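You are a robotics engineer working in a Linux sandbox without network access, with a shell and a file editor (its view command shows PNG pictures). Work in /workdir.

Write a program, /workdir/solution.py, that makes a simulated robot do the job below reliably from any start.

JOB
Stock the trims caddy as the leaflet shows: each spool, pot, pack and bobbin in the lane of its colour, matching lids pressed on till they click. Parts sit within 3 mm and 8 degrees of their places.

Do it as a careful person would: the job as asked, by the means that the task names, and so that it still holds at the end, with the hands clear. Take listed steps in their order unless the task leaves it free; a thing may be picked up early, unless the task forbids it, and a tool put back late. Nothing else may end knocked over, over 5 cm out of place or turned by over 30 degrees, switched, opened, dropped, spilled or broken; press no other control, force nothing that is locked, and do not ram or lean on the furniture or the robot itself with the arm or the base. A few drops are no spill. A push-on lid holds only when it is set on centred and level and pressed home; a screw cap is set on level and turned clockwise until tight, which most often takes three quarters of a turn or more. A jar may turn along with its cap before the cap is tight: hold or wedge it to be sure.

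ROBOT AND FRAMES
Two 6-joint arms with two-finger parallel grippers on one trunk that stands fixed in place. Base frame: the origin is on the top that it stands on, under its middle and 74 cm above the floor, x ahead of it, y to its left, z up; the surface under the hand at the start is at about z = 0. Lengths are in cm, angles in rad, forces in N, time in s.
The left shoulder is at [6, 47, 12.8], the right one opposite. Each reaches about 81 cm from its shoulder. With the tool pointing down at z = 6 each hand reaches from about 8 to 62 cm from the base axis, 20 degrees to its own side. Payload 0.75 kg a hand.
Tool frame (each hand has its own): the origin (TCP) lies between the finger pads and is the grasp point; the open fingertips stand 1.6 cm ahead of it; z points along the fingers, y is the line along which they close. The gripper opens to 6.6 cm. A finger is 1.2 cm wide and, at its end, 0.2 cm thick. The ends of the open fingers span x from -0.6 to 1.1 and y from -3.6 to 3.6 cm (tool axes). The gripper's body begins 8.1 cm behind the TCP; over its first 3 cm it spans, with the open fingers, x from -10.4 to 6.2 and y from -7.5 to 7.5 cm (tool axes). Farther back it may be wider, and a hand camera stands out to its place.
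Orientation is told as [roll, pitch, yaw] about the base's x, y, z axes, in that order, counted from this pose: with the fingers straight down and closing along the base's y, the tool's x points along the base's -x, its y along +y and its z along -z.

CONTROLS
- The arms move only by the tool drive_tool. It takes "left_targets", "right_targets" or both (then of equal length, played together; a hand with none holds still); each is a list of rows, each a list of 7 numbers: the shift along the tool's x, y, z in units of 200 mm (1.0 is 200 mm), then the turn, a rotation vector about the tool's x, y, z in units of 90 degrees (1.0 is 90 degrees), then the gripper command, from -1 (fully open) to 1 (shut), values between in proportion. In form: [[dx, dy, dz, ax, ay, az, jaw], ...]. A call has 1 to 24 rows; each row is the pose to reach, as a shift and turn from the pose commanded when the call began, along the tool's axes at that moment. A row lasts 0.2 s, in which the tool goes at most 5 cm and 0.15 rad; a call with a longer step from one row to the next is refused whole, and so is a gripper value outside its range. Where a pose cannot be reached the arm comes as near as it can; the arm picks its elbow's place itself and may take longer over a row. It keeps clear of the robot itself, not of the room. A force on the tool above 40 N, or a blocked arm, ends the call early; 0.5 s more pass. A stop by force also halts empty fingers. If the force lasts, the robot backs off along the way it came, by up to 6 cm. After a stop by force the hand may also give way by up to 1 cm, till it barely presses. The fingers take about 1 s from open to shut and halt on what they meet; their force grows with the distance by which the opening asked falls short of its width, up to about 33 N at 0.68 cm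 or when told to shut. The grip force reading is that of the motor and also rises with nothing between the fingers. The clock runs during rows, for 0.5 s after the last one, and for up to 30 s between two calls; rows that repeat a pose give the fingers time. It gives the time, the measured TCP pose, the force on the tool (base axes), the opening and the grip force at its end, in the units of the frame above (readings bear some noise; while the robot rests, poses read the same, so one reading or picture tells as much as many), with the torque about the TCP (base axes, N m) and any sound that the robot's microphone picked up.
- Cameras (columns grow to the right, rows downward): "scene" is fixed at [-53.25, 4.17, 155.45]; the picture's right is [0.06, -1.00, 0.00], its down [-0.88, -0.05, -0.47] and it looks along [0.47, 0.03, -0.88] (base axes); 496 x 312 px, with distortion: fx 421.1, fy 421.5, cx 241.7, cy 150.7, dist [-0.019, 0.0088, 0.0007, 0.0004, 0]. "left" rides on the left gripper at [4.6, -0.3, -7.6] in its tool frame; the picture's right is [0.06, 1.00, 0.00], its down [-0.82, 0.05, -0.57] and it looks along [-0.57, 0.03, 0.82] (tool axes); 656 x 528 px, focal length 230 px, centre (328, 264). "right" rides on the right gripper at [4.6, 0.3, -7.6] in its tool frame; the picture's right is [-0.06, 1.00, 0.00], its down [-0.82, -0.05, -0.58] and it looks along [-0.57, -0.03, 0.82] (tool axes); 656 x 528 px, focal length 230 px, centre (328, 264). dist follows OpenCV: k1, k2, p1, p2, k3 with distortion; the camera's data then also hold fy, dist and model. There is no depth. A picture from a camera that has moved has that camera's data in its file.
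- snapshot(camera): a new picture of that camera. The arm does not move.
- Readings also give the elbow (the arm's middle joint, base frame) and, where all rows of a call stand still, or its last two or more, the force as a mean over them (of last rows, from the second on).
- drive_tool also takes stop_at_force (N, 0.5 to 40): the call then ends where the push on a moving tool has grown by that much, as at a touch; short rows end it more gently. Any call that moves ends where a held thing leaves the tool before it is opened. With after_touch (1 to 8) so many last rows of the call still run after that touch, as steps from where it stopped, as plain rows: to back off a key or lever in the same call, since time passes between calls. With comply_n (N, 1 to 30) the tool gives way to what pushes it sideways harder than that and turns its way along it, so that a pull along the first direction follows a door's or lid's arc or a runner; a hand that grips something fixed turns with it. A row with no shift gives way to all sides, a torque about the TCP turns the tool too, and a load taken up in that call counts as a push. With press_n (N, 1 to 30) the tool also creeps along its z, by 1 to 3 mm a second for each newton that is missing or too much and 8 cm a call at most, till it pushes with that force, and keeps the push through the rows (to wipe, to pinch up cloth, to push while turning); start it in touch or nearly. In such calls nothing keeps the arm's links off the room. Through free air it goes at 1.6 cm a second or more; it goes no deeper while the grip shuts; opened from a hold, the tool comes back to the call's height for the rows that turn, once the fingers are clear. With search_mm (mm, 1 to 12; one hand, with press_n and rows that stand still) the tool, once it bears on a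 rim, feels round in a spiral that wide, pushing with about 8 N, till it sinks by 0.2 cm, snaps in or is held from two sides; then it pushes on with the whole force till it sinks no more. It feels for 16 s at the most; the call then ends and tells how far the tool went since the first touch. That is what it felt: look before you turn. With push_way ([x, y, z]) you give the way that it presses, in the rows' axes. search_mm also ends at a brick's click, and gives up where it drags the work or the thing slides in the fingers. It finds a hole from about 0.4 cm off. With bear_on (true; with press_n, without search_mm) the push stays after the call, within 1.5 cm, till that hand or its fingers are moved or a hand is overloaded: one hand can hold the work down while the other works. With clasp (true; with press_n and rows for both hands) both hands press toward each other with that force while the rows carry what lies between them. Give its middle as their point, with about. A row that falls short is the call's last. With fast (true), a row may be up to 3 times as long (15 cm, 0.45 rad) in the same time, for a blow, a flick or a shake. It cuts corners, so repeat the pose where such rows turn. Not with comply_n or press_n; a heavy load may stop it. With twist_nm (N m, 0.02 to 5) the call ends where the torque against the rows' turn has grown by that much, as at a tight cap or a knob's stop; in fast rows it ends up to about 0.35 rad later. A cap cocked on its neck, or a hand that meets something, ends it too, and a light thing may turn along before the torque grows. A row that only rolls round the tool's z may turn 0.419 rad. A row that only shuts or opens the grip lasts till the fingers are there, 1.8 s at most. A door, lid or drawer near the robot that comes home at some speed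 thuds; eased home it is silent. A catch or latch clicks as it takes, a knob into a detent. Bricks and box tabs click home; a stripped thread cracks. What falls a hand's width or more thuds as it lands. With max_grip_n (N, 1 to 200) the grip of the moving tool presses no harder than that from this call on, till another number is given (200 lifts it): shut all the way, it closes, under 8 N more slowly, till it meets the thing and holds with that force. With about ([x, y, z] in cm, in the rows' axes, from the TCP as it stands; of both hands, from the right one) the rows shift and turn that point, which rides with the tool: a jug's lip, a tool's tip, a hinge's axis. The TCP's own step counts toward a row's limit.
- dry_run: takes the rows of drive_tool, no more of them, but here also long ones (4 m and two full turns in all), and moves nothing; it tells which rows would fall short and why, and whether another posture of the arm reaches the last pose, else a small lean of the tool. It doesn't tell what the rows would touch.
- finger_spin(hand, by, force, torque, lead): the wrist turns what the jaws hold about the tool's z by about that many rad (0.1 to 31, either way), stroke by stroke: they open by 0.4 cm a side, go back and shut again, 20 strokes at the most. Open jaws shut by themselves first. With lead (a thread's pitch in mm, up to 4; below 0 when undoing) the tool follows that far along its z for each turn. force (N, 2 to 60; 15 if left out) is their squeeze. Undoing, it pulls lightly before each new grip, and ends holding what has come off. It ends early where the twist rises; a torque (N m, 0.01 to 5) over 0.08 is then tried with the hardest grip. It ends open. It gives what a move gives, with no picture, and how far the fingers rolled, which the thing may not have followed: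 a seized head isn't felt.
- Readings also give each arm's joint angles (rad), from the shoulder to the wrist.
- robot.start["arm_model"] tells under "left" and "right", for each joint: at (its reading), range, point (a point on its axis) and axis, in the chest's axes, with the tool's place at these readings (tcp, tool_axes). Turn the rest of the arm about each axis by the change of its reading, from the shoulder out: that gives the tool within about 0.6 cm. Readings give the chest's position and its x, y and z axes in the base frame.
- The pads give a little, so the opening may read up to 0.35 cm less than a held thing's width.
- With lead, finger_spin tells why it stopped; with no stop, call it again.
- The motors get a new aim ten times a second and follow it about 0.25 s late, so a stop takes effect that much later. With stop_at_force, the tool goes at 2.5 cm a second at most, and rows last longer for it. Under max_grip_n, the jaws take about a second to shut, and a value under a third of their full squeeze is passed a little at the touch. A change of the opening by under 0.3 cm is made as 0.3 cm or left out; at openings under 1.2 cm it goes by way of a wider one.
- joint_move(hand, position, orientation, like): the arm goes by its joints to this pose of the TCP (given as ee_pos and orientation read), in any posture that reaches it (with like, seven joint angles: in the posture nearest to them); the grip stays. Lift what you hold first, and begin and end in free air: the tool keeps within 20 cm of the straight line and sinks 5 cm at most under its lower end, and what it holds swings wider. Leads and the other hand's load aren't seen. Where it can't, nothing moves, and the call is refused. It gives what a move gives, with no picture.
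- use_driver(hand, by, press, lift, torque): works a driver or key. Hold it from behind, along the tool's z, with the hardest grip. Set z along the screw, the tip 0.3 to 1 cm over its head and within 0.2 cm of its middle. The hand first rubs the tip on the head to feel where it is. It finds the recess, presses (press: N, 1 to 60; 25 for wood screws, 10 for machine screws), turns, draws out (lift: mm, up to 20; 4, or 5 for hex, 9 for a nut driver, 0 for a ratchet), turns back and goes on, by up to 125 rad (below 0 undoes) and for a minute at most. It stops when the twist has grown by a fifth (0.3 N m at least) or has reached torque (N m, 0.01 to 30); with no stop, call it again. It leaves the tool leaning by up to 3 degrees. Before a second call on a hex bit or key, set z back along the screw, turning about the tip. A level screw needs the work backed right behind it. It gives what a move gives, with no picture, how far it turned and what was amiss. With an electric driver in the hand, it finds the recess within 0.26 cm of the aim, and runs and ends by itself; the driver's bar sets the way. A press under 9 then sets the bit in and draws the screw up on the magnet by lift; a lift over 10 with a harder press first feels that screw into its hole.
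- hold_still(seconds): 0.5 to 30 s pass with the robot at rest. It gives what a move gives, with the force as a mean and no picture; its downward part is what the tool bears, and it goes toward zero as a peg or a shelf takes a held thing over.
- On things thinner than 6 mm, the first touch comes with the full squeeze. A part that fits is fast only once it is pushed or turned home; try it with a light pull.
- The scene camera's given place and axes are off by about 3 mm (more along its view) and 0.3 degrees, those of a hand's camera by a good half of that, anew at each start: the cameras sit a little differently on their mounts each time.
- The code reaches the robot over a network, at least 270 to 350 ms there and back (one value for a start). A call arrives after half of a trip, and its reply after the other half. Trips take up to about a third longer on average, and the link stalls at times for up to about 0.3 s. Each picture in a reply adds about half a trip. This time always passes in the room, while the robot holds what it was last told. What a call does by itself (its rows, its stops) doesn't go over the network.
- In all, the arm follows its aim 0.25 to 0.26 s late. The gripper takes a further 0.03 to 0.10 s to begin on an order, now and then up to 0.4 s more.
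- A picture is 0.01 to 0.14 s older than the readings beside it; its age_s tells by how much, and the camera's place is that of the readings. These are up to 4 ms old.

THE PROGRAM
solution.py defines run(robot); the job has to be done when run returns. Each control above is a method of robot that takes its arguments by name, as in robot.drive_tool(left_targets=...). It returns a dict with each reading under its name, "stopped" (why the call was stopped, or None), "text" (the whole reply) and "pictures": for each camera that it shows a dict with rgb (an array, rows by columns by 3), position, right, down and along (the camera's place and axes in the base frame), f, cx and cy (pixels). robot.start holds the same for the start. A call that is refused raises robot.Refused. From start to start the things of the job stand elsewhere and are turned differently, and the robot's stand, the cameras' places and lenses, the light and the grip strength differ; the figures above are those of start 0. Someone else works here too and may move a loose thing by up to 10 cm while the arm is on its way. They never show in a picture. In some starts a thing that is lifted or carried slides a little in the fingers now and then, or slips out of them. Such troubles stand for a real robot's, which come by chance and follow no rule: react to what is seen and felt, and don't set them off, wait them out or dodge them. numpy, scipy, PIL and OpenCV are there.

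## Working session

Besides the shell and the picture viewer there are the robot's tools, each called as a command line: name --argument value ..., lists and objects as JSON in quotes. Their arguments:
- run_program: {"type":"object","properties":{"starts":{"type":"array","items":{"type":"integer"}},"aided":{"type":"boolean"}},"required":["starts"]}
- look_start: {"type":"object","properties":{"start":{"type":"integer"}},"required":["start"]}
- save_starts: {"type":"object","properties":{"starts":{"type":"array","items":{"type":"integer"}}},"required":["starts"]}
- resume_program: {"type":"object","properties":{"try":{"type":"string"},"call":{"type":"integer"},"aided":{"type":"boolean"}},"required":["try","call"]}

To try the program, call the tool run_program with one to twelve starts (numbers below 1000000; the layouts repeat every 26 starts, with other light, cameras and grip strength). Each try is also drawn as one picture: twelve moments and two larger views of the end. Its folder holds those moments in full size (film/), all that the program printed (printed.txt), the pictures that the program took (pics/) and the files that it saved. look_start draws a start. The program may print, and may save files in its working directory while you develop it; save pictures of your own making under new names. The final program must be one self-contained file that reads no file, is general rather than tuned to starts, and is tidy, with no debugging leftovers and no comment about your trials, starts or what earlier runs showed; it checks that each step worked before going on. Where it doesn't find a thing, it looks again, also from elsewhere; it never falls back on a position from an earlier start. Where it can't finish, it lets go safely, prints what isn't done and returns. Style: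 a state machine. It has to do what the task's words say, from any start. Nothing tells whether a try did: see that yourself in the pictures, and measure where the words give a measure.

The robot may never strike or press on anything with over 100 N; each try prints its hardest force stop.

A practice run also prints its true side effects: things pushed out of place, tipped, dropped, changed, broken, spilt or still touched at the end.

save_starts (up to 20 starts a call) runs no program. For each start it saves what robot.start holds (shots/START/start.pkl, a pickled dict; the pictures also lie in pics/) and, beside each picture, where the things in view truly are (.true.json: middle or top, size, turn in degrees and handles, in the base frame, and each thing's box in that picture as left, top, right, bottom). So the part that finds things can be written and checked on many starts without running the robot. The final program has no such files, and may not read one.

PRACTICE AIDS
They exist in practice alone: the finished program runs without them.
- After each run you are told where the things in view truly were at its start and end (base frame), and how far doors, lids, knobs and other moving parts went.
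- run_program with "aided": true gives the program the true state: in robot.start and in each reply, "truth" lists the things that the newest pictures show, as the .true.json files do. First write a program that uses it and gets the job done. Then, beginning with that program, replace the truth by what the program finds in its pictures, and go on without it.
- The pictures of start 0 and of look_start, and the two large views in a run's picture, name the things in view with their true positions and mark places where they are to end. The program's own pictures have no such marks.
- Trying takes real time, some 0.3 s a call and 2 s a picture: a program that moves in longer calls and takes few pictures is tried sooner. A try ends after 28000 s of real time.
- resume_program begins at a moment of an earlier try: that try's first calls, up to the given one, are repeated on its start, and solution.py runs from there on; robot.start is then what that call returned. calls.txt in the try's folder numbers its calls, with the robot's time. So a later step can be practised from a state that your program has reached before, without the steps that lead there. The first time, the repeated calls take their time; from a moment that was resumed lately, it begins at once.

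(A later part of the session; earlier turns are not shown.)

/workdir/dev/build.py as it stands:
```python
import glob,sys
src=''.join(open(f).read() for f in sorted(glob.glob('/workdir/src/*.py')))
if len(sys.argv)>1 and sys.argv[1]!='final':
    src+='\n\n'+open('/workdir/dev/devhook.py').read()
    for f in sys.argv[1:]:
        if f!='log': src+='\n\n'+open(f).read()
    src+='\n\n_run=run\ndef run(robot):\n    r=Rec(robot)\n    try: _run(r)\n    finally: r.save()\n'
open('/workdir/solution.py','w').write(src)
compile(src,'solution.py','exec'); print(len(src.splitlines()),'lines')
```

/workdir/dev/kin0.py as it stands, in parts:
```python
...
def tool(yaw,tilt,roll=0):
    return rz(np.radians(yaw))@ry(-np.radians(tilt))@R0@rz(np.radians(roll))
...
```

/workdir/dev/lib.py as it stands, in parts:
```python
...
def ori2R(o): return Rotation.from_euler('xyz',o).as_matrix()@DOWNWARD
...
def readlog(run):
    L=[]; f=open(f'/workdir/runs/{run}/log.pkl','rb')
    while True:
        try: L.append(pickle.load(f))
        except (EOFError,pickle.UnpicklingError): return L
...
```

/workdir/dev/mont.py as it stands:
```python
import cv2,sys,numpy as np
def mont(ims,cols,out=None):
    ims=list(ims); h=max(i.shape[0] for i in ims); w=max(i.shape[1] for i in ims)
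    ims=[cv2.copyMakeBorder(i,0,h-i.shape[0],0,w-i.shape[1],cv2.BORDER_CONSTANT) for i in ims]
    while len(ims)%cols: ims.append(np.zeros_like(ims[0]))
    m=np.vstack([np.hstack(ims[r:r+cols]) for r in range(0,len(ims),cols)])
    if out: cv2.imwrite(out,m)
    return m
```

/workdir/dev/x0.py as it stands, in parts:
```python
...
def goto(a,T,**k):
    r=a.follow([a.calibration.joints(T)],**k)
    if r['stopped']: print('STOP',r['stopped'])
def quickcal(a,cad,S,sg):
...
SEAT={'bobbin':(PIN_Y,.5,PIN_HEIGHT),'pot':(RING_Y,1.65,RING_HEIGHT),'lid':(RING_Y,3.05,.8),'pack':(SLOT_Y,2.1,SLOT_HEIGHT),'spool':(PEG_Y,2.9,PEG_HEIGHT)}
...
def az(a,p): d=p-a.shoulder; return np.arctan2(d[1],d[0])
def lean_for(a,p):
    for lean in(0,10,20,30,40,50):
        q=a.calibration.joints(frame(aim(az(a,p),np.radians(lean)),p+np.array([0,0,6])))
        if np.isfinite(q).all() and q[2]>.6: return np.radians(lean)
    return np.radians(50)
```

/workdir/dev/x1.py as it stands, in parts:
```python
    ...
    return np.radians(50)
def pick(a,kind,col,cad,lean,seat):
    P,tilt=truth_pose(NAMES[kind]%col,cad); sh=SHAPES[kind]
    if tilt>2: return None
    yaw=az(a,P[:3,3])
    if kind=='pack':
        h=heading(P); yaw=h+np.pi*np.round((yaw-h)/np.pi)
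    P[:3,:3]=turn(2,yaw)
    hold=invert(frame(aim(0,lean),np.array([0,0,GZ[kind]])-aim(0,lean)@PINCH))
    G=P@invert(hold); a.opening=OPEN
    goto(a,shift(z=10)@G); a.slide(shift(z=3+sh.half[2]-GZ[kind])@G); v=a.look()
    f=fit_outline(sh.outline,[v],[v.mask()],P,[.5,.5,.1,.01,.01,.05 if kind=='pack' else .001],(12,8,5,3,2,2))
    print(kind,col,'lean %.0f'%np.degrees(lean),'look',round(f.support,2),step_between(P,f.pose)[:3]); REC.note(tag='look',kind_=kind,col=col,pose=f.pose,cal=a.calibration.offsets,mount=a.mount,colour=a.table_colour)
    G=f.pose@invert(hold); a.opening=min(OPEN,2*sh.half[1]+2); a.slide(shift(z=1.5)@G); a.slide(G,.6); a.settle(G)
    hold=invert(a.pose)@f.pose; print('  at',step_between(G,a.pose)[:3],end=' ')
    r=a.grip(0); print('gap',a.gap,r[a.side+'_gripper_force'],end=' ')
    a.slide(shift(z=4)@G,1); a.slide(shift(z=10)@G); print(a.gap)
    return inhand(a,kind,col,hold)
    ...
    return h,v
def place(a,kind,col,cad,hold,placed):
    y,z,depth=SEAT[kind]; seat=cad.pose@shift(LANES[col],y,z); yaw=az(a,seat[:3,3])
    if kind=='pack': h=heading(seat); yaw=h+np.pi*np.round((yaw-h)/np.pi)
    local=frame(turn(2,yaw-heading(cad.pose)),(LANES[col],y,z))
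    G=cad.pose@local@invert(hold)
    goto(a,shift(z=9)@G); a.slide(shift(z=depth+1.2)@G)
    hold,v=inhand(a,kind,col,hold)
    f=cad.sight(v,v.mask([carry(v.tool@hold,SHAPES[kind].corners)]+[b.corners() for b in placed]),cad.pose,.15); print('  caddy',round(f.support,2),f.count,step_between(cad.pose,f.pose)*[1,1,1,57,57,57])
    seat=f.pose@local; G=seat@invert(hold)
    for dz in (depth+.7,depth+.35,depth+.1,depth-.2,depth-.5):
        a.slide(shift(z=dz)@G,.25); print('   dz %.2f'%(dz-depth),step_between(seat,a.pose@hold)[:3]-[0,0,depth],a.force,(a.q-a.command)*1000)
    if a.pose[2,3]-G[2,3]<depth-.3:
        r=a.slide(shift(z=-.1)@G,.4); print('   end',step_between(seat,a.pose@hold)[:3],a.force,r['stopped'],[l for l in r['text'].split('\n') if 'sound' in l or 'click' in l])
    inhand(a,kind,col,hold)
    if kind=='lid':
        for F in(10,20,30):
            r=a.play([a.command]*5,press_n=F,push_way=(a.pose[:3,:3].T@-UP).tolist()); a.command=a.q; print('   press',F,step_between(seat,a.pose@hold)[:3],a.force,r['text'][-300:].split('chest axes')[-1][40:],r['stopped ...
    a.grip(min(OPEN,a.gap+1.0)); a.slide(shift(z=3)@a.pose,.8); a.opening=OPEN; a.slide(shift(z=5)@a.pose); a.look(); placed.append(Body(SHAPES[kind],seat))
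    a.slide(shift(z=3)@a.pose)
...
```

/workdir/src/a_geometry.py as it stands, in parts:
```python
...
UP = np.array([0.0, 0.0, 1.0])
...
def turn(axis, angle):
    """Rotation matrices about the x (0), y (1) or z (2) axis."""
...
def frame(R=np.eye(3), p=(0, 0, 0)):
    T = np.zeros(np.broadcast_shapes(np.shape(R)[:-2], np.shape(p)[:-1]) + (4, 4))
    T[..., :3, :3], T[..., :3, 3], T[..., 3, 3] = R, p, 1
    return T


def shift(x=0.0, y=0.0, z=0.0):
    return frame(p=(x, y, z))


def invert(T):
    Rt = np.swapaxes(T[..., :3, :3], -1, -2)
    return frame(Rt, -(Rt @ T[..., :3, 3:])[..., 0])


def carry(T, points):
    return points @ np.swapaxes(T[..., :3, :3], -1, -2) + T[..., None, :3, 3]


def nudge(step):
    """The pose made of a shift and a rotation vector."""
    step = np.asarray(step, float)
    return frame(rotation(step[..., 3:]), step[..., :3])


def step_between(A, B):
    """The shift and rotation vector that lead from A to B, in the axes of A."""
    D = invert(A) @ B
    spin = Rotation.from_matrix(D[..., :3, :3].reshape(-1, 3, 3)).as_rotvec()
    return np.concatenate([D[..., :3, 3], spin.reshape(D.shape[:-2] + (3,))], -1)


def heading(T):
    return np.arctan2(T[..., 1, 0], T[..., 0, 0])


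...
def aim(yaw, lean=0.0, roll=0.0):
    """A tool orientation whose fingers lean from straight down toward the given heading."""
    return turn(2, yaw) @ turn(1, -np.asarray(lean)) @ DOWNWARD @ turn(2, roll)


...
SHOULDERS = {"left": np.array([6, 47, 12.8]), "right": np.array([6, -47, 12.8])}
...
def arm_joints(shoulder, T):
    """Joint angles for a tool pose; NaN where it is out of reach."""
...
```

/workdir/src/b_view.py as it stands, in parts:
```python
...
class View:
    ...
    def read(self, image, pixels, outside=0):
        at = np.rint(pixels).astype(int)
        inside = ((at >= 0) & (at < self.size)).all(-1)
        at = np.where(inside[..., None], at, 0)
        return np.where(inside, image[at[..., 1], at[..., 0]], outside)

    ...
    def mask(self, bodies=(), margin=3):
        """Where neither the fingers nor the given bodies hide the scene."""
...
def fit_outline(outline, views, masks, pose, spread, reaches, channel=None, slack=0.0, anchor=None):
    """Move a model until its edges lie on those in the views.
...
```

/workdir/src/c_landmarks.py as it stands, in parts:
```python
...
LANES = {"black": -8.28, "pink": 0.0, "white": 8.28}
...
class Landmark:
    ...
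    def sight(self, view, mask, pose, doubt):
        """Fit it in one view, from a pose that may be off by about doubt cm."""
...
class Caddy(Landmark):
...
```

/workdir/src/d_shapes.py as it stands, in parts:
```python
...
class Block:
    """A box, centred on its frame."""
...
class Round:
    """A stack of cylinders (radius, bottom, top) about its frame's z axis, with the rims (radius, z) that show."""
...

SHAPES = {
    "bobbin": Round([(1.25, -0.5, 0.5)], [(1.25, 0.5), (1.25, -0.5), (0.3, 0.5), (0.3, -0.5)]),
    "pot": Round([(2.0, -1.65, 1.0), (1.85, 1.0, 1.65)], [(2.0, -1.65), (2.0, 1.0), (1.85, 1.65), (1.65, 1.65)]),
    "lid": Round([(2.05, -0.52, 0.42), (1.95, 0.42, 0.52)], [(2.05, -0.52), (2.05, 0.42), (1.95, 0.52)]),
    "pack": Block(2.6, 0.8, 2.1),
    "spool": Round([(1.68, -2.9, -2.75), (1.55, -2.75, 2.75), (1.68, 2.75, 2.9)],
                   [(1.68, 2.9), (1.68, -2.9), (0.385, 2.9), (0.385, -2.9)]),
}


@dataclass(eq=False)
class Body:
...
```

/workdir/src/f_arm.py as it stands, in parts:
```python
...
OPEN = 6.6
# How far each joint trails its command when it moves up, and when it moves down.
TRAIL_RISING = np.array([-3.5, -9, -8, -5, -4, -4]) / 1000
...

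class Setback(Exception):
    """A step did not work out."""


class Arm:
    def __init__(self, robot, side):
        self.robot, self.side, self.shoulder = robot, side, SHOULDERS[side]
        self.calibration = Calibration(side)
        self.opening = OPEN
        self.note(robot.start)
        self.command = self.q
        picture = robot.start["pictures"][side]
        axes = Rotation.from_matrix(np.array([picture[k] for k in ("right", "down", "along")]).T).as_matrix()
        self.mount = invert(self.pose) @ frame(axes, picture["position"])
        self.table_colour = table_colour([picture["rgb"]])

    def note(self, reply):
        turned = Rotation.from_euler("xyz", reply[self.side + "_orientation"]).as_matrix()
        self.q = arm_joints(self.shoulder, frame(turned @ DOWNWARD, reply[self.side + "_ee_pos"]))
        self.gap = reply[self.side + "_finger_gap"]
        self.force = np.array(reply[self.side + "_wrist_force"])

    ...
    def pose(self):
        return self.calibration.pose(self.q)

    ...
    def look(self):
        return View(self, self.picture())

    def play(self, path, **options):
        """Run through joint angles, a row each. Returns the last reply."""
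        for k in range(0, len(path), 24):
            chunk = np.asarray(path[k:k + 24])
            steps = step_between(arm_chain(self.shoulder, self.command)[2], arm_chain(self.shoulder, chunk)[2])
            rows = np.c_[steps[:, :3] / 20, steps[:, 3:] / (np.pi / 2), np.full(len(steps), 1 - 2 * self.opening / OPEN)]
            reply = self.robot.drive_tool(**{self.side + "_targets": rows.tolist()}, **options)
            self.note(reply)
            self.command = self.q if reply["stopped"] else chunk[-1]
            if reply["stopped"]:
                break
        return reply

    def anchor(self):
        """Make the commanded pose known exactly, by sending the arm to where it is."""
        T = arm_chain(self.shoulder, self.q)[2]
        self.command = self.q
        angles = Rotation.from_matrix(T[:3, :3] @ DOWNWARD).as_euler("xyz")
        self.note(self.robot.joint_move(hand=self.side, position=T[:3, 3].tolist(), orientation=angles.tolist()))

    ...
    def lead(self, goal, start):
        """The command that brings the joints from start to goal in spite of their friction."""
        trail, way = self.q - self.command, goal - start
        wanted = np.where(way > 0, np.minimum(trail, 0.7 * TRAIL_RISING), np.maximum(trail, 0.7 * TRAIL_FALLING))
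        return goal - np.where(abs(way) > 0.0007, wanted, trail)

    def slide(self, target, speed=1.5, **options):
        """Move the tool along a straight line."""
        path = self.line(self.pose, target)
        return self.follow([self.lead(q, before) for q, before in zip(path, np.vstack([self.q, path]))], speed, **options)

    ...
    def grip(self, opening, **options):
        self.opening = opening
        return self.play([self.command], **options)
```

View /workdir/v/a.png

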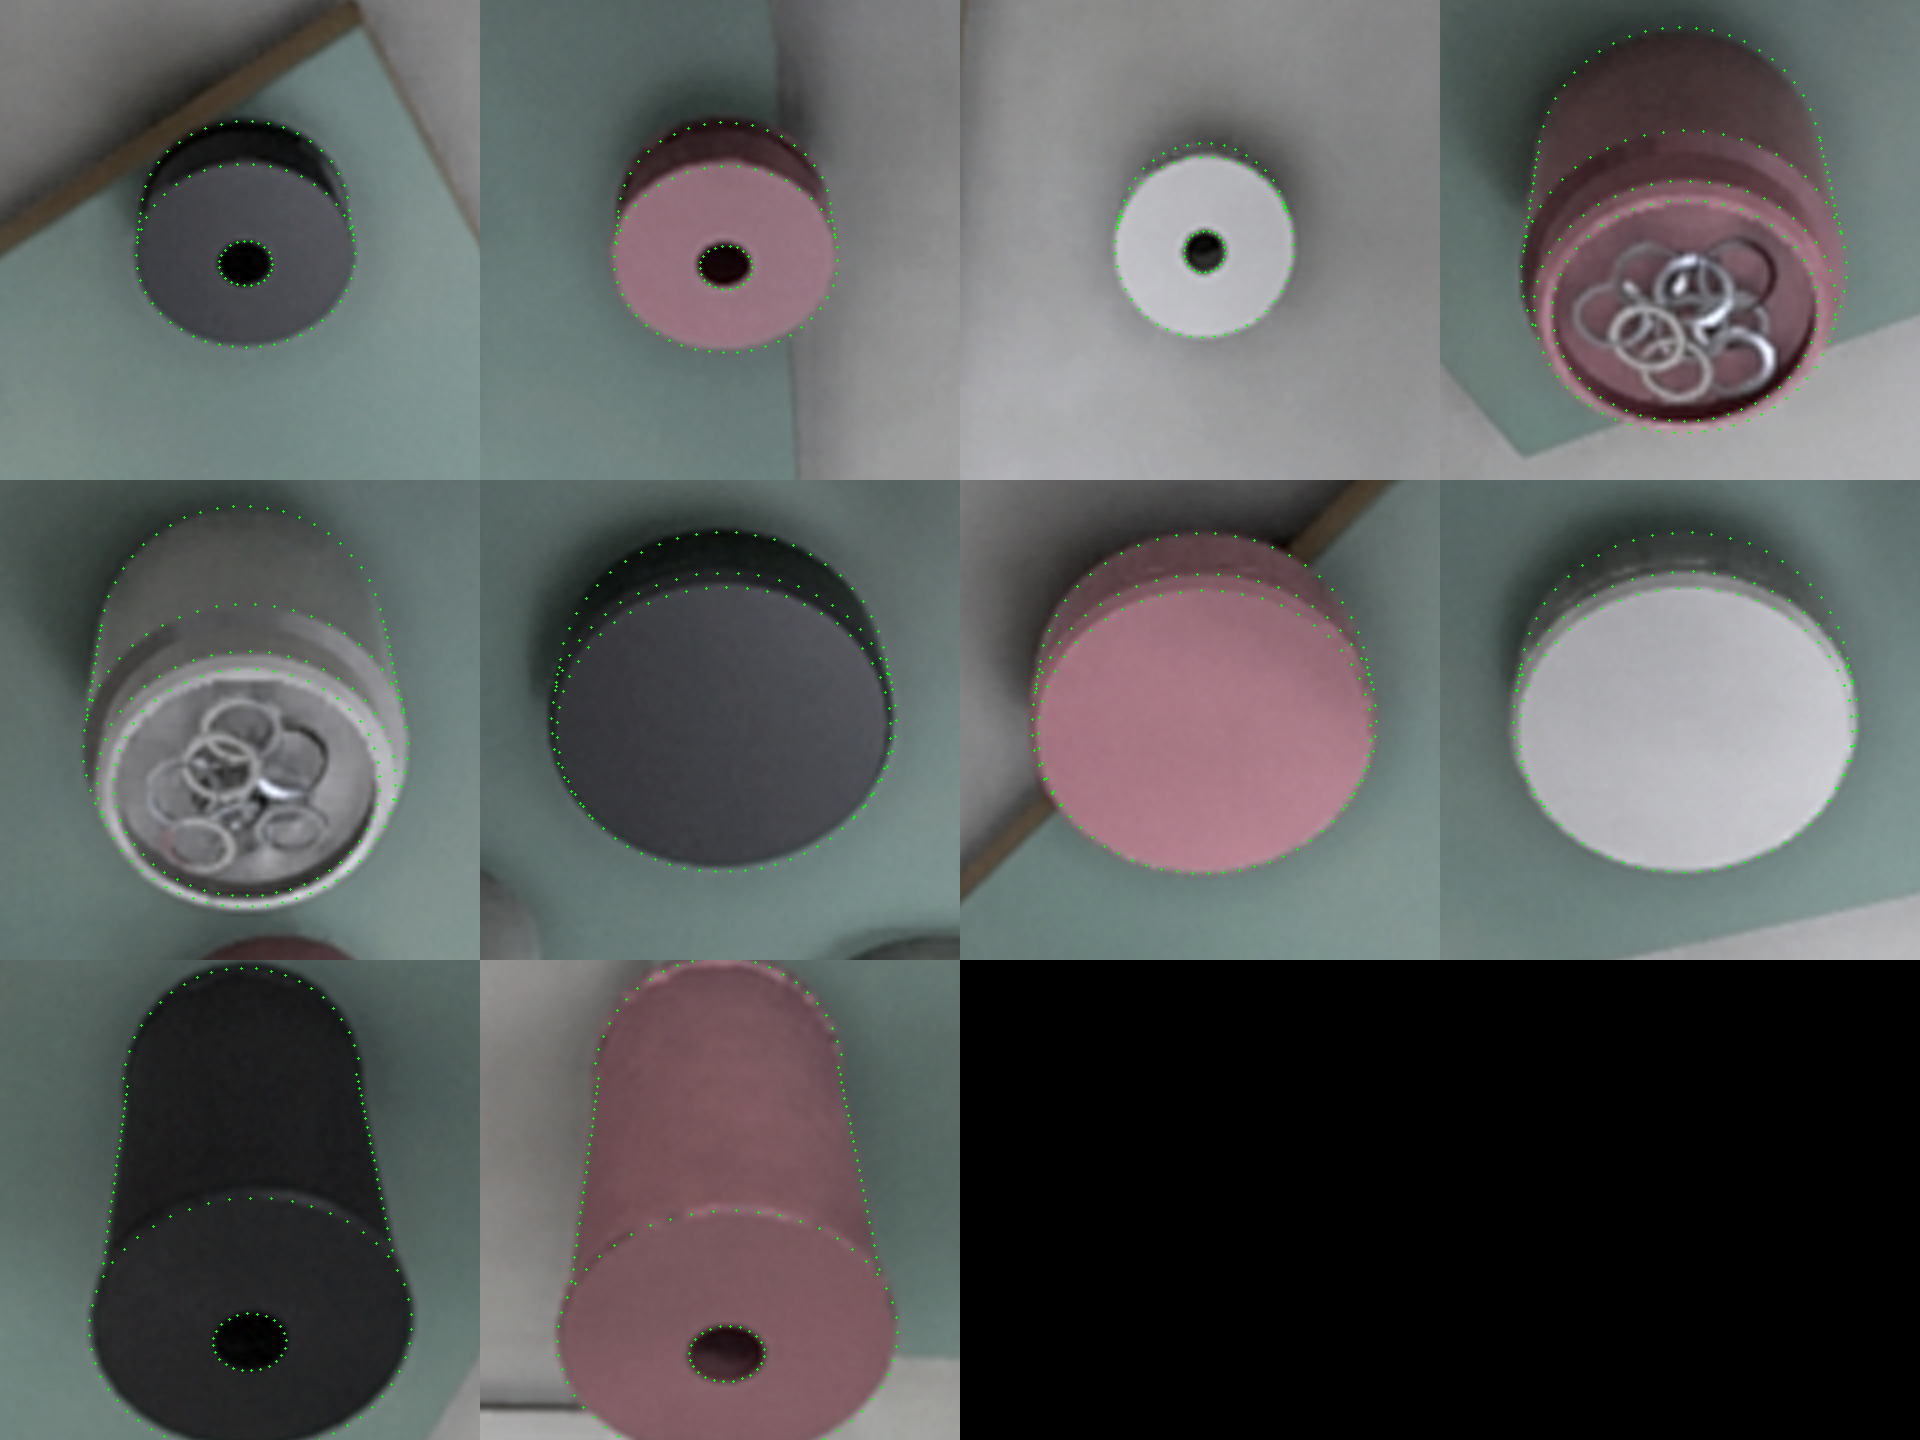

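```bash
cd /workdir && cat >> dev/lib.py <<'E'
def commands(run):
    out=[]; C={}
    for e in readlog(run):
        r=e.get('r')
        rd=lambda s: frame(ori2R(r[s+'_orientation']),r[s+'_ee_pos'])
        if e['kind']=='start':
            for s in SHOULDERS: C[s]=rd(s)
        if e['kind']=='joint_move': C[e['args']['hand']]=frame(ori2R(e['args']['orientation']),e['args']['position'])
        if e['kind']=='drive_tool':
            s='left' if 'left_targets' in e['args'] else 'right'; row=np.array(e['args'][s+'_targets'][-1]); C[s]=C[s]@nudge(np.r_[row[:3]*20,row[3:6]*np.pi/2])
            if r['stopped']: C[s]=rd(s)
            out.append(dict(side=s,n=e['n'],qc=arm_joints(SHOULDERS[s],C[s]),q=arm_joints(SHOULDERS[s],rd(s)),C=C[s],T=rd(s),r=r,args=e['args']))
    return out
E
python - <<'E'
exec(open('/workdir/dev/lib.py').read())
for run in('012_start2','012_start13'):
    O=commands(run)
    for s in('right','left'):
        o=[e for e in O if e['side']==s]
        for k in range(0,min(len(o),75),15):
            l=np.array([e['q']-e['qc'] for e in o[k:k+15]])*1000; print(run,s,k,np.median(l,0).round(),l.min(0).round(),l.max(0).round())
L=readlog('012_start2'); print([e['r']['text'] for e in L if e['kind']=='joint_move'][0][-900:])
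E
```

```text
012_start2 right 0 [ 0.  7.  0. -1.  2.  0.] [ -6.  -1.  -7.  -7.  -8. -12.] [ 5. 32. 16. 11. 13. 11.]
012_start2 right 15 [ 2.  6. 10. -1.  0.  0.] [-3. -4. -5. -5. -7. -7.] [ 6. 28. 23.  2.  6.  7.]
012_start2 right 30 [-0. 18.  2. -1.  1.  1.] [-4.  3. -3. -7. -5. -8.] [ 5. 35. 16.  6.  6. 16.]
012_start2 right 45 [ 2.  7.  8. -1.  2.  1.] [ -2.   2.  -4. -14. -10.  -7.] [ 8. 24. 19.  2.  8. 11.]
012_start2 right 60 [-1.  7. 10. -0.  0. -0.] [ -7.   2.  -6.  -4. -10. -14.] [ 7. 30. 21. 11. 12. 15.]
012_start2 left 0 [-2. 11.  4. -1.  0.  0.] [ -8.  -2.  -2. -10. -12.  -8.] [ 5. 28. 20.  6.  7.  7.]
012_start2 left 15 [-0. 14.  5.  0. -1. -2.] [ -5.  -3.  -2.  -6.  -6. -14.] [ 7. 20. 17.  6.  9. 10.]
012_start2 left 30 [-1.  8.  5. -0.  0. -1.] [ -9.  -0.  -2.  -4.  -6. -14.] [ 2. 25. 19. 10.  7. 12.]
012_start2 left 45 [ 2. 10. 10. -1. -1. -0.] [-4.  2. -7. -6. -8. -6.] [ 5. 27. 20.  5.  8.  8.]
012_start13 right 0 [-2. 10.  3. -0. -0.  1.] [ -8.   1.  -2.  -7.  -6. -14.] [ 5. 30. 15.  9.  6.  7.]
012_start13 right 15 [-0.  4.  7. -1. -1. -0.] [ -7. -58. -75.  -5.  -8. -14.] [  4.  19.  15.   8. 133.   8.]
012_start13 right 30 [ 1. 17.  0. -2. -3.  0.] [ -295.   -46.  -210.  -316.  -316. -2260.] [324. 146. 199. 314. 240. 124.]
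012_start13 right 45 [-2.  7.  3.  3. -5. -2.] [ -6.  -9.  -6.  -2. -16. -15.] [ 1. 18. 21. 11.  3.  2.]
012_start13 right 60 [-1. -4.  4.  8. -6. -7.] [ -6. -11.  -7.  -0. -14. -19.] [ 1. 14. 16. 13.  2.  2.]
012_start13 left 0 [-4. 15.  2.  1.  2. -5.] [-10.   2.  -5.  -7.  -9. -13.] [ 2. 35. 20.  8.  9.  9.]
012_start13 left 15 [-5.  7. 10. -0. -2. -2.] [-11.  -1.  -3.  -4.  -8. -15.] [ 0. 23. 20.  3.  6. 15.]
012_start13 left 30 [-1. 10.  8. -2.  0. -1.] [ -8.   2.  -4.  -9. -13.  -8.] [ 2. 32. 24.  8.  6. 10.]
012_start13 left 45 [-2. 19. 13. -2. -3. -1.] [-13.   7.   2.  -5.  -8.  -8.] [ 3. 30. 19.  2. -3. 11.]
t: 0.9
left_ee_pos: [33.38, 11.19, 24.03]
left_orientation: [0.019, 0.017, -0.005]
left_wrist_force: [-1.1, 2.4, -0.4]
left_wrist_torque: [-0.08, -0.08, 0.01]
left_finger_gap: 6.6
left_gripper_force: 0.0
left_joint angles: [0.918, 0.356, 0.0, 1.042, 0.002, 1.77, 0.911]
left_elbow: [15.7, 34.31, 38.78]
right_ee_pos: [36.46, -20.13, 21.67]
right_orientation: [-0.011, 0.012, 0.005]
right_wrist_force: [-1.0, -1.5, -0.4]
right_wrist_torque: [-0.03, -0.06, 0.01]
right_finger_gap: 6.6
right_gripper_force: 0.1
right_joint angles: [0.723, 0.171, 0.0, 1.391, 0.0, 1.597, 0.716]
right_elbow: [14.2, -39.71, 41.41]
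chest position: [0.01, -0.01, 12.8]
chest axes: [[1.0, 0.0, 0.0], [0.0, 1.0, 0.0], [0.0, 0.0, 1.0]]
```

```bash
cd /workdir && python - <<'E'
p='src/d_shapes.py'; s=open(p).read()
a=s.index('SHAPES = {'); b=s.index('@dataclass')
s=s[:a]+'''SHAPES = {
    "bobbin": Round([(1.345, -0.5, 0.5)], [(1.345, 0.5), (1.345, -0.45), (0.32, 0.5), (0.32, -0.5), (1.345, -0.5)][:4]),
    "pot": Round([(2.0, -1.65, 1.0), (1.8, 1.0, 1.65)], [(2.0, -1.62), (2.0, 1.0), (1.8, 1.65), (1.59, 1.65)]),
    "lid": Round([(2.052, -0.52, 0.37), (1.965, 0.37, 0.52)], [(2.052, -0.52), (2.052, 0.37), (1.965, 0.52)]),
    "pack": Block(2.6, 0.79, 2.09),
    "spool": Round([(1.79, -2.9, -2.75), (1.72, -2.75, 2.75), (1.79, 2.75, 2.9)],
                   [(1.79, 2.9), (1.79, -2.82), (0.405, 2.9), (0.405, -2.9)]),
}


'''.replace(", (1.345, -0.5)][:4]","]")+s[b:]
open(p,'w').write(s)
p='src/f_arm.py'; s=open(p).read()
a=s.index('# How far each joint'); b=s.index('class Setback')
s=s[:a]+'''# Half the play that friction leaves between each joint and its command.
PLAY = np.array([2.3, 13.0, 6.5, 3.0, 3.5, 4.0]) / 1000


'''+s[b:]
s=s.replace("        self.command = self.q\n        picture","        self.command, self.sag = self.q, np.zeros(6)\n        picture")
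s=s.replace('''        for k in range(0, len(path), 24):
''','''        before = self.q
        way = path[-1] - (path[-3] if len(path) > 2 else self.command)
        for k in range(0, len(path), 24):
''')
s=s.replace('''                break
        return reply
''','''                break
        trail, moved = self.q - self.command, self.q - before
        trust = np.where(moved * way > 0, np.clip(abs(moved) / 0.004, 0, 0.6) + np.clip(abs(moved) / 0.2, 0, 0.4), 0)
        self.sag = self.sag + trust * (trail + np.sign(moved) * PLAY - self.sag)
        self.sag = np.clip(self.sag, trail - PLAY - 0.002, trail + PLAY + 0.002)
        return reply
''')
a=s.index("        trail, way = self.q - self.command, goal - start"); b=s.index("    def slide")
s=s[:a]+'''        way = goal - start
        return goal - np.where(abs(way) > 0.0007, self.sag - np.sign(way) * PLAY, self.q - self.command)

'''+s[b:]
open(p,'w').write(s)
s=open('dev/x1.py').read()
open('dev/x0.py','a').write(s[s.index('def pick('):s.index('def place(')])
E
cat > dev/x3.py <<'E'
def trial(a,kind,col,cad,hold,offs):
    y,z,depth=SEAT[kind]; seat=cad.pose@shift(LANES[col],y,z); yaw=az(a,seat[:3,3])
    local=frame(turn(2,yaw-heading(cad.pose)),(LANES[col],y,z)); G=cad.pose@local@invert(hold)
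    goto(a,shift(z=10)@G)
    for off in offs:
        a.slide(shift(z=depth+4)@G); a.slide(shift(z=depth+2.3)@G,.8)
        v=a.look(); sh=SHAPES[kind]; f=fit_outline(sh.outline,[v],[v.mask()],v.tool@hold,[.2,.1,.2,.03,.1,.001],(5,3,2,2)); h=invert(v.tool)@f.pose; dh=step_between(hold,h); hold=h
        REC.note(tag='hand',kind_=kind,col=col,hold=h,cal=a.calibration.offsets,mount=a.mount,colour=a.table_colour)
        f=cad.sight(v,v.mask([carry(v.tool@hold,sh.corners)]),cad.pose,.15)
        seat=f.pose@local; G=seat@shift(*off)@invert(hold); foot=lambda:carry(invert(seat)@a.pose@hold,np.array([[0,0,-sh.half[2]]]))[0]+[0,0,sh.half[2]-depth]
        s='%s dh %s cad %s |'%(off,(dh[[0,2,4]]*[10,10,57]).round(1),(step_between(cad.pose,f.pose)[:2]*10).round(1))
        for dz in (1.6,.95,.3,-.45):
            a.slide(shift(z=depth+dz)@G,.3)
            if dz<1: s+=' %s'%(foot()*10).round(1)
        if foot()[2]>-.28:
            t=REC.last['t']; r=a.play([a.command]*2,press_n=4,search_mm=4,push_way=(a.pose[:3,:3].T@-UP).tolist()); a.command=a.q
            s+=' SEARCH %.0fs %s F%.0f %s'%(r['t']-t,(foot()*10).round(1),a.force[2],r['stopped']); REC.note(tag='text',text=r['text'])
        print(s)
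    if foot()[2]<-.28: a.slide(shift(z=-.1)@seat@invert(hold),.4)
    a.grip(min(OPEN,a.gap+1.0)); a.slide(shift(z=3)@a.pose,.8); a.opening=OPEN; a.slide(shift(z=7)@a.pose)
def run(robot):
    A={s:Arm(robot,s) for s in SHOULDERS}; cad=Caddy(); S=[]
    for a in A.values(): a.anchor()
    goto(A['left'],frame(aim(0),(30,38,24)))
    for s,sg,kind in(('right',-1,'bobbin'),('left',1,'spool')):
        a=A[s]; quickcal(a,cad,S,sg); col='pink'
        seat=cad.pose@shift(LANES[col],*SEAT[kind][:2])
        h=pick(a,kind,col,cad,lean_for(a,seat[:3,3]),seat)
        if h: trial(a,kind,col,cad,h[0],[(0,0),(0,0),(.15,0),(0,0),(0,.15),(-.25,0),(0,-.25),(0,0)])
        goto(a,frame(aim(0),(30,38*sg,24)))
E
python dev/build.py dev/x0.py dev/x3.py
```

```text
839 lines
```

run_program --starts '[2,13]' --aided true

```text
start 2: the program ran to its end; ended at 345 s after 176 calls; force stops 0; side effects: none; picture: runs/013_start2/film.png
truly, at the start (base frame, cm): trims caddy middle [27.4, 1.6, 2.9], turned -80.0 degrees; black trims spool middle [43.2, 32.5, 3.7], turned -158.0 degrees; black ring pot middle [47.7, -34.2, 2.5], turned -56.0 degrees; black hook tape pack middle [37.3, 35.8, 2.9], turned -72.0 degrees; black plastic bobbin middle [13.8, -27.6, 0.5], turned 54.0 degrees; pink trims spool middle [38.7, 19.7, 3.7], turned -78.0 degrees; pink ring pot middle [44.0, -20.8, 2.5], turned 90.0 degrees; pink hook tape pack middle [24.3, 26.6, 2.9], turned 67.0 degrees; pink plastic bobbin middle [27.3, -17.7, 1.3], turned -133.0 degrees; white trims spool middle [47.8, 22.7, 3.7], turned 35.0 degrees; white ring pot middle [29.7, -23.1, 2.5], turned 9.0 degrees; white hook tape pack middle [27.6, 37.8, 2.9], turned -121.0 degrees; black pot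 lid middle [35.5, -28.0, 1.3], turned 90.0 degrees; pink pot lid middle [32.0, -35.2, 1.3], turned -162.0 degrees; white pot lid middle [38.1, -17.5, 1.3], turned -79.0 degrees; pot board middle [35.5, -28.0, 0.4], turned -90.0 degrees
truly, at the end (base frame, cm): trims caddy middle [18.9, 0.4, 2.9], turned -81.0 degrees; black trims spool middle [43.2, 32.5, 3.7], turned -158.0 degrees; black ring pot middle [47.7, -34.2, 2.5], turned -56.0 degrees; black hook tape pack middle [37.3, 35.8, 2.9], turned -72.0 degrees; black plastic bobbin middle [13.8, -27.6, 0.5], turned 54.0 degrees; pink trims spool middle [38.7, 19.7, 3.7], turned -78.0 degrees; pink hook tape pack middle [24.3, 26.6, 2.9], turned 67.0 degrees; pink plastic bobbin middle [19.3, 0.5, 2.3], turned -107.0 degrees; white trims spool middle [47.8, 22.7, 3.7], turned 35.0 degrees; white ring pot middle [29.7, -23.1, 2.5], turned 9.0 degrees; white hook tape pack middle [27.6, 37.8, 2.9], turned -121.0 degrees; white plastic bobbin middle [11.8, -33.8, 0.5], turned 49.0 degrees; black pot lid middle [35.5, -28.0, 1.3], turned 90.0 degrees; pink pot lid middle [32.0, -35.2, 1.3], turned -162.0 degrees; white pot lid middle [38.1, -17.5, 1.3], turned -79.0 degrees; spool board middle [35.5, 29.5, 0.4], turned -90.0 degrees
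bobbin pink lean 0 look 0.84 [-0.24 -0.05  0.03]
  at [ 0.03 -0.01  0.02] gap 2.48 30.0 2.48
  hand 0.8 65 [-0.05 -0.01  0.05 -0.3  -1.32 -0.  ]
(0, 0) dh [ 0.5 -0.6 -1.9] cad [-1.4  0.5] | [ 0.2 -0.1  9.5] [ 0.4 -0.1  2.5] [ 0.1 -0.8 -3.3]
(0, 0) dh [ 0.1 -0.2  0.5] cad [-1.7  0.6] | [-1.   0.3  9.9] [0.2 0.  2.7] [-0.3  0.  -3.7]
(0.15, 0) dh [-0.   0.  -0.3] cad [-1.5  0.1] | [-0.9  0.5  6.4] [ 0.9 -0.5  3.2] [ 1.9 -0.4 -4.2]
(0, 0) dh [-0.   0.   0.2] cad [-1.7  0.4] | [-0.2  0.6  9.1] [-0.6  0.3  3.8] [-0.5 -0.6 -4.8]
(0, 0.15) dh [-0.  0. -0.] cad [-1.3  0.4] | [-0.5  1.   8.8] [0.2 2.2 2. ] [ 0.8  2.2 -3. ]
(-0.25, 0) dh [ 0.   0.  -0.3] cad [-1.2  0.4] | [-2.1 -0.1 10.8] [-2.9 -0.8  1.7] [-2.6 -0.1 -3.1]
(0, -0.25) dh [ 0.  -0.1 -0.1] cad [-1.2  0.1] | [ 1.1 -3.  10.6] [-0.2 -3.   2.5] [-0.1 -2.5 -4.8]
(0, 0) dh [ 0.  -0.1  0.1] cad [-1.8  0.3] | [ 0.6  0.3 10.7] [0.3 0.3 3.3] [-0.8  0.1 -5.9]
spool pink lean 0 look 0.03 [-0.13  0.36 -0.  ]
  at [ 0.01 -0.02  0.08] gap 0.0 21.4 0.0
  hand 0.1 83 [ 0.05 -0.04 -0.01 -0.14 -2.32  0.01]
(0, 0) dh [ 0.  -0.  -0.8] cad [-0.9 -0.7] | [ 0.8 -0.3  8.9] [-0.4 -0.3  2.4] [-0.2  0.3 -6.8]
(0, 0) dh [0.3 0.1 0.8] cad [-1.  -0.5] | [-0.8  1.1  9.3] [ 0.8 -0.5  3.9] [ 0.  -0.3 -3.2]
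(0.15, 0) dh [ 0.1 -0.1 -1.1] cad [-0.6 -0.4] | [0.9 1.3 5.8] [ 1.9 -1.5  2.4] [ 0.6  1.9 -5.4]
(0, 0) dh [-0.6 -0.2 -0.5] cad [-0.9 -0.5] | [ 0.7 -0.5 10.7] [-0.5 -0.6  2.7] [-1.  -0.6 -8.2]
(0, 0.15) dh [-0.5  0.1  0.8] cad [-0.8 -0.4] | [ 1.6  1.5 11.4] [-0.6  1.3  3.1] [ 0.6  0.7 -3.3]
(-0.25, 0) dh [0.5 0.1 0.1] cad [-0.8 -0.6] | [-2.8 -0.7  8.3] [-3.8 -0.7  1.3] [-1.7  0.  -2. ] SEARCH 18s [  5.8  19.4 -79.5] F2 stopped in row 2 (left hand): it sank and bears again, or is held from two sides; the commanded pose is now the measured one
(0, -0.25) dh [-0.3 -0.1  0.1] cad [-0.7 -0.5] | [ 0.1 -3.2  8.5] [-0.4 -3.   4.1] [ 0.7 -2.7 -3.2]
(0, 0) dh [ 0.1  0.1 -1.3] cad [-0.7 -0.7] | [-0.1  2.7  7.6] [ 1.6 -1.1  4.8] [-0.   0.4 -3.2]

start 13: the program crashed; ended at 472 s after 181 calls; force stops 0; side effects: none; picture: runs/013_start13/film.png
truly, at the start (base frame, cm): trims caddy middle [24.7, 0.2, 2.9], turned -159.0 degrees; black trims spool middle [34.3, 34.6, 3.7], turned 43.0 degrees; black hook tape pack middle [47.7, 29.9, 2.9], turned 66.0 degrees; black plastic bobbin middle [23.8, -38.1, 1.3], turned 48.0 degrees; pink trims spool middle [43.6, 19.5, 3.7], turned -84.0 degrees; pink ring pot middle [42.6, -20.3, 2.5], turned 93.0 degrees; pink hook tape pack middle [31.2, 27.6, 2.9], turned -11.0 degrees; pink plastic bobbin middle [21.6, -24.3, 1.3], turned 170.0 degrees; white trims spool middle [48.0, 36.4, 3.7], turned -114.0 degrees; white ring pot middle [39.8, -27.0, 2.5], turned 3.0 degrees; white hook tape pack middle [28.3, 36.4, 2.9], turned -85.0 degrees; white plastic bobbin middle [17.3, -36.3, 0.5], turned 105.0 degrees; black pot lid middle [33.6, -28.8, 1.3], turned 47.0 degrees; pink pot lid middle [39.2, -38.3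, 1.3], turned -98.0 degrees; white pot lid middle [33.1, -21.4, 1.3], turned -19.0 degrees; pot board middle [34.5, -27.9, 0.4], turned -87.0 degrees
truly, at the end (base frame, cm): trims caddy middle [24.0, 0.5, 2.9], turned -156.0 degrees; black trims spool middle [34.3, 34.6, 3.7], turned 43.0 degrees; black ring pot middle [49.4, -32.2, 2.1], turned -70.0 degrees; black plastic bobbin middle [23.8, -38.1, 1.3], turned 48.0 degrees; pink trims spool middle [27.1, -6.3, 4.7], turned -98.0 degrees; pink ring pot middle [42.6, -20.3, 2.5], turned 93.0 degrees; pink hook tape pack middle [31.2, 27.6, 2.9], turned -11.0 degrees; pink plastic bobbin middle [20.6, 8.2, 2.3], turned -174.0 degrees; white trims spool middle [48.0, 36.4, 3.7], turned -114.0 degrees; white ring pot middle [39.8, -27.0, 2.5], turned 3.0 degrees; white hook tape pack middle [28.3, 36.4, 2.9], turned -85.0 degrees; white plastic bobbin middle [17.3, -36.3, 0.5], turned 105.0 degrees; black pot lid middle [33.6, -28.8, 1.3], turned 47.0 degrees; pink pot lid middle [39.2, -38.3, 1.3], turned -98.0 degrees; white pot lid middle [33.1, -21.4, 1.3], turned -19.0 degrees; pot board middle [34.5, -27.9, 0.4], turned -87.0 degrees
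the commanded pose is now the measured one
(0, 0) dh [-0.   0.   0.8] cad [2.9 1.7] | [ 0.9 -1.1 12.9] [0.7 0.7 3.2] [ 0.6  0.2 -3.9]
spool pink lean 10 look 0.64 [0.52 0.31 0.07]
  at [-0.   -0.06  0.03] gap 3.36 32.8 3.36
  hand 0.75 115 [ 0.04 -0.03  0.09  0.37  0.83 -0.  ]
(0, 0) dh [ 0.1 -0.2 -0.1] cad [ 0.2 -1.1] | [-0.3 -0.   9.4] [-0.   0.3  4.2] [-0.3  1.  -5.8]
(0, 0) dh [-0.2  0.1  0.1] cad [-0.4 -1. ] | [ 0.1  1.3 10.1] [0.5 1.4 4.4] [-0.8 -0.6 -5.7]
(0.15, 0) dh [ 0.1 -0.1 -0.1] cad [-0.1 -1.2] | [ 2.  -0.4 10.9] [1.5 2.1 4.3] [4.  1.3 0.6] SEARCH 5s [  2.6   0.4 -21.4] F-1 stopped in row 2 (left hand): it sank and bears again, or is held from two sides; the commanded pose is now the measured one
(0, 0) dh [-1.1  0.5  1.6] cad [-0.4 -0.9] | [0.3 0.5 8.7] [-0.1  0.1  2.6] [ 0.2 -0.4 -1.6] SEARCH 21s [ -2.8   1.4 -38.8] F-0 None
(0, 0.15) dh [ 0.3 -0.4  1.4] cad [-0.2 -3.9] | [-1.6 -0.2  6.8] [4.3 1.3 9.2] [0.8 3.5 0.9] SEARCH 9s [ -1.5   0.1 -19. ] F-1 stopped in row 2 (left hand): it sank and bears again, or is held from two sides; the commanded pose is now the measured one
(-0.25, 0) dh [ 0.5  0.1 -1.7] cad [-0.5 -3.9] | [-1.6  0.2 13.1] [-2.1 -0.2  3.4] [-1.9 -0.4 -9.6]
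(0, -0.25) dh [ 0.  -0.  -0.1] cad [-0.2 -4.6] | [ 1.  -3.5 12.3] [ 0.3 -3.4  3.2] [ 1.9 -3.2  0.9] SEARCH 16s [  6.9 -11.4   0.8] F11 None
(0, 0) dh [-0.   0.   0.1] cad [-0.2 -4.6] | [ 0.3 -1.4  8.2] [ 0.3 -1.2  4.4] [ 0.  -0.1 -2.2] SEARCH 20s [ -3.    0.5 -39.4] F1 None
Traceback (most recent call last):
  File "solution.py", line 838, in run
    try: _run(r)
         ~~~~^^^
  File "solution.py", line 831, in run
    if h: trial(a,kind,col,cad,h[0],[(0,0),(0,0),(.15,0),(0,0),(0,.15),(-.25,0),(0,-.25),(0,0)])
          ~~~~~^^^^^^^^^^^^^^^^^^^^^^^^^^^^^^^^^^^^^^^^^^^^^^^^^^^^^^^^^^^^^^^^^^^^^^^^^^^^^^^^^
  File "solution.py", line 822, in trial
    a.grip(min(OPEN,a.gap+1.0)); a.slide(shift(z=3)@a.pose,.8); a.opening=OPEN; a.slide(shift(z=7)@a.pose)
                                                                                ~~~~~~~^^^^^^^^^^^^^^^^^^^
  File "solution.py", line 710, in slide
    path = self.line(self.pose, target)
  File "solution.py", line 700, in line
    raise Setback("a pose is out of reach")
<run_path>.Setback: a pose is out of reach
```

```bash
cd /workdir && cat runs/013_start2/printed.txt runs/013_start13/printed.txt | cut -c1-250 | sed 's/  */ /g'
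```

```text
bobbin pink lean 0 look 0.84 [-0.24 -0.05 0.03]
 at [ 0.03 -0.01 0.02] gap 2.48 30.0 2.48
 hand 0.8 65 [-0.05 -0.01 0.05 -0.3 -1.32 -0. ]
(0, 0) dh [ 0.5 -0.6 -1.9] cad [-1.4 0.5] | [ 0.2 -0.1 9.5] [ 0.4 -0.1 2.5] [ 0.1 -0.8 -3.3]
(0, 0) dh [ 0.1 -0.2 0.5] cad [-1.7 0.6] | [-1. 0.3 9.9] [0.2 0. 2.7] [-0.3 0. -3.7]
(0.15, 0) dh [-0. 0. -0.3] cad [-1.5 0.1] | [-0.9 0.5 6.4] [ 0.9 -0.5 3.2] [ 1.9 -0.4 -4.2]
(0, 0) dh [-0. 0. 0.2] cad [-1.7 0.4] | [-0.2 0.6 9.1] [-0.6 0.3 3.8] [-0.5 -0.6 -4.8]
(0, 0.15) dh [-0. 0. -0.] cad [-1.3 0.4] | [-0.5 1. 8.8] [0.2 2.2 2. ] [ 0.8 2.2 -3. ]
(-0.25, 0) dh [ 0. 0. -0.3] cad [-1.2 0.4] | [-2.1 -0.1 10.8] [-2.9 -0.8 1.7] [-2.6 -0.1 -3.1]
(0, -0.25) dh [ 0. -0.1 -0.1] cad [-1.2 0.1] | [ 1.1 -3. 10.6] [-0.2 -3. 2.5] [-0.1 -2.5 -4.8]
(0, 0) dh [ 0. -0.1 0.1] cad [-1.8 0.3] | [ 0.6 0.3 10.7] [0.3 0.3 3.3] [-0.8 0.1 -5.9]
spool pink lean 0 look 0.03 [-0.13 0.36 -0. ]
 at [ 0.01 -0.02 0.08] gap 0.0 21.4 0.0
 hand 0.1 83 [ 0.05 -0.04 -0.01 -0.14 -2.32 0.01]
(0, 0) dh [ 0. -0. -0.8] cad [-0.9 -0.7] | [ 0.8 -0.3 8.9] [-0.4 -0.3 2.4] [-0.2 0.3 -6.8]
(0, 0) dh [0.3 0.1 0.8] cad [-1. -0.5] | [-0.8 1.1 9.3] [ 0.8 -0.5 3.9] [ 0. -0.3 -3.2]
(0.15, 0) dh [ 0.1 -0.1 -1.1] cad [-0.6 -0.4] | [0.9 1.3 5.8] [ 1.9 -1.5 2.4] [ 0.6 1.9 -5.4]
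(0, 0) dh [-0.6 -0.2 -0.5] cad [-0.9 -0.5] | [ 0.7 -0.5 10.7] [-0.5 -0.6 2.7] [-1. -0.6 -8.2]
(0, 0.15) dh [-0.5 0.1 0.8] cad [-0.8 -0.4] | [ 1.6 1.5 11.4] [-0.6 1.3 3.1] [ 0.6 0.7 -3.3]
(-0.25, 0) dh [0.5 0.1 0.1] cad [-0.8 -0.6] | [-2.8 -0.7 8.3] [-3.8 -0.7 1.3] [-1.7 0. -2. ] SEARCH 18s [ 5.8 19.4 -79.5] F2 stopped in row 2 (left hand): it sank and bears again, or is held from two sides; the commanded pose is now the measure
(0, -0.25) dh [-0.3 -0.1 0.1] cad [-0.7 -0.5] | [ 0.1 -3.2 8.5] [-0.4 -3. 4.1] [ 0.7 -2.7 -3.2]
(0, 0) dh [ 0.1 0.1 -1.3] cad [-0.7 -0.7] | [-0.1 2.7 7.6] [ 1.6 -1.1 4.8] [-0. 0.4 -3.2]
bobbin pink lean 10 look 0.84 [ 0.05 -0.03 0.05]
 at [-0.01 -0.04 -0.07] gap 2.44 32.7 2.44
 hand 0.88 65 [ 0.01 -0.05 0.08 0.12 0.44 -0. ]
(0, 0) dh [ 0.3 -0.4 -0.6] cad [-0.6 0.1] | [-1.2 -0.1 7.6] [1.1 0.1 5.1] [ 0.2 0.5 -6.1]
(0, 0) dh [ 0. -0. 0.2] cad [0.3 1.6] | [-0. -0.2 11.5] [-0.6 -0.9 1.8] [ 0.7 0.1 -2.5] SEARCH 18s [ -7.2 3.2 -16.3] F3 None
(0.15, 0) dh [-0. 0. -0.7] cad [3. 2.7] | [1.1 1. 9.9] [ 3.6 -0.2 4. ] [ 1.9 0.2 -0.5] SEARCH 17s [-1.5 2.8 -1.1] F3 None
(0, 0) dh [-0.1 0.1 0.3] cad [3.6 3.1] | [-1.7 0.4 5.6] [ 0. -0.3 4.1] [ 2.3 -0.3 -0. ] SEARCH 13s [ -0.2 1.6 -14.6] F-0 stopped in row 2 (right hand): it sank and bears again, or is held from two sides; the commanded pose is now the measured
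(0, 0.15) dh [-0. 0.1 0.2] cad [3.1 3.7] | [ 0.3 1.3 10.5] [-0.5 0.1 3.2] [ 0.1 1.4 -4.8]
(-0.25, 0) dh [ 0. -0. 0.1] cad [3.4 3.9] | [-2. 0.3 8.8] [-2.8 0. 3.7] [-0.6 -0.5 -0.3] SEARCH 8s [ 0.8 1.7 -15.2] F1 stopped in row 2 (right hand): it sank and bears again, or is held from two sides; the commanded pose is now the measur
(0, -0.25) dh [-0.1 0.1 0. ] cad [3.5 2.5] | [-0.4 -4.3 8.8] [-0.2 -0.7 2.3] [ 2.4 -0.9 -0.2] SEARCH 18s [ 1.9 2. -15.1] F-0 stopped in row 2 (right hand): it sank and bears again, or is held from two sides; the commanded pose is now the meas
(0, 0) dh [-0. 0. 0.8] cad [2.9 1.7] | [ 0.9 -1.1 12.9] [0.7 0.7 3.2] [ 0.6 0.2 -3.9]
spool pink lean 10 look 0.64 [0.52 0.31 0.07]
 at [-0. -0.06 0.03] gap 3.36 32.8 3.36
 hand 0.75 115 [ 0.04 -0.03 0.09 0.37 0.83 -0. ]
(0, 0) dh [ 0.1 -0.2 -0.1] cad [ 0.2 -1.1] | [-0.3 -0. 9.4] [-0. 0.3 4.2] [-0.3 1. -5.8]
(0, 0) dh [-0.2 0.1 0.1] cad [-0.4 -1. ] | [ 0.1 1.3 10.1] [0.5 1.4 4.4] [-0.8 -0.6 -5.7]
(0.15, 0) dh [ 0.1 -0.1 -0.1] cad [-0.1 -1.2] | [ 2. -0.4 10.9] [1.5 2.1 4.3] [4. 1.3 0.6] SEARCH 5s [ 2.6 0.4 -21.4] F-1 stopped in row 2 (left hand): it sank and bears again, or is held from two sides; the commanded pose is now the measured on
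(0, 0) dh [-1.1 0.5 1.6] cad [-0.4 -0.9] | [0.3 0.5 8.7] [-0.1 0.1 2.6] [ 0.2 -0.4 -1.6] SEARCH 21s [ -2.8 1.4 -38.8] F-0 None
(0, 0.15) dh [ 0.3 -0.4 1.4] cad [-0.2 -3.9] | [-1.6 -0.2 6.8] [4.3 1.3 9.2] [0.8 3.5 0.9] SEARCH 9s [ -1.5 0.1 -19. ] F-1 stopped in row 2 (left hand): it sank and bears again, or is held from two sides; the commanded pose is now the measured on
(-0.25, 0) dh [ 0.5 0.1 -1.7] cad [-0.5 -3.9] | [-1.6 0.2 13.1] [-2.1 -0.2 3.4] [-1.9 -0.4 -9.6]
(0, -0.25) dh [ 0. -0. -0.1] cad [-0.2 -4.6] | [ 1. -3.5 12.3] [ 0.3 -3.4 3.2] [ 1.9 -3.2 0.9] SEARCH 16s [ 6.9 -11.4 0.8] F11 None
(0, 0) dh [-0. 0. 0.1] cad [-0.2 -4.6] | [ 0.3 -1.4 8.2] [ 0.3 -1.2 4.4] [ 0. -0.1 -2.2] SEARCH 20s [ -3. 0.5 -39.4] F1 None
Traceback (most recent call last):
 File "solution.py", line 838, in run
 try: _run(r)
 ~~~~^^^
 File "solution.py", line 831, in run
 if h: trial(a,kind,col,cad,h[0],[(0,0),(0,0),(.15,0),(0,0),(0,.15),(-.25,0),(0,-.25),(0,0)])
 ~~~~~^^^^^^^^^^^^^^^^^^^^^^^^^^^^^^^^^^^^^^^^^^^^^^^^^^^^^^^^^^^^^^^^^^^^^^^^^^^^^^^^^
 File "solution.py", line 822, in trial
 a.grip(min(OPEN,a.gap+1.0)); a.slide(shift(z=3)@a.pose,.8); a.opening=OPEN; a.slide(shift(z=7)@a.pose)
 ~~~~~~~^^^^^^^^^^^^^^^^^^^
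 File "solution.py", line 710, in slide
 path = self.line(self.pose, target)
 File "solution.py", line 700, in line
 raise Setback("a pose is out of reach")
<run_path>.Setback: a pose is out of reach
```

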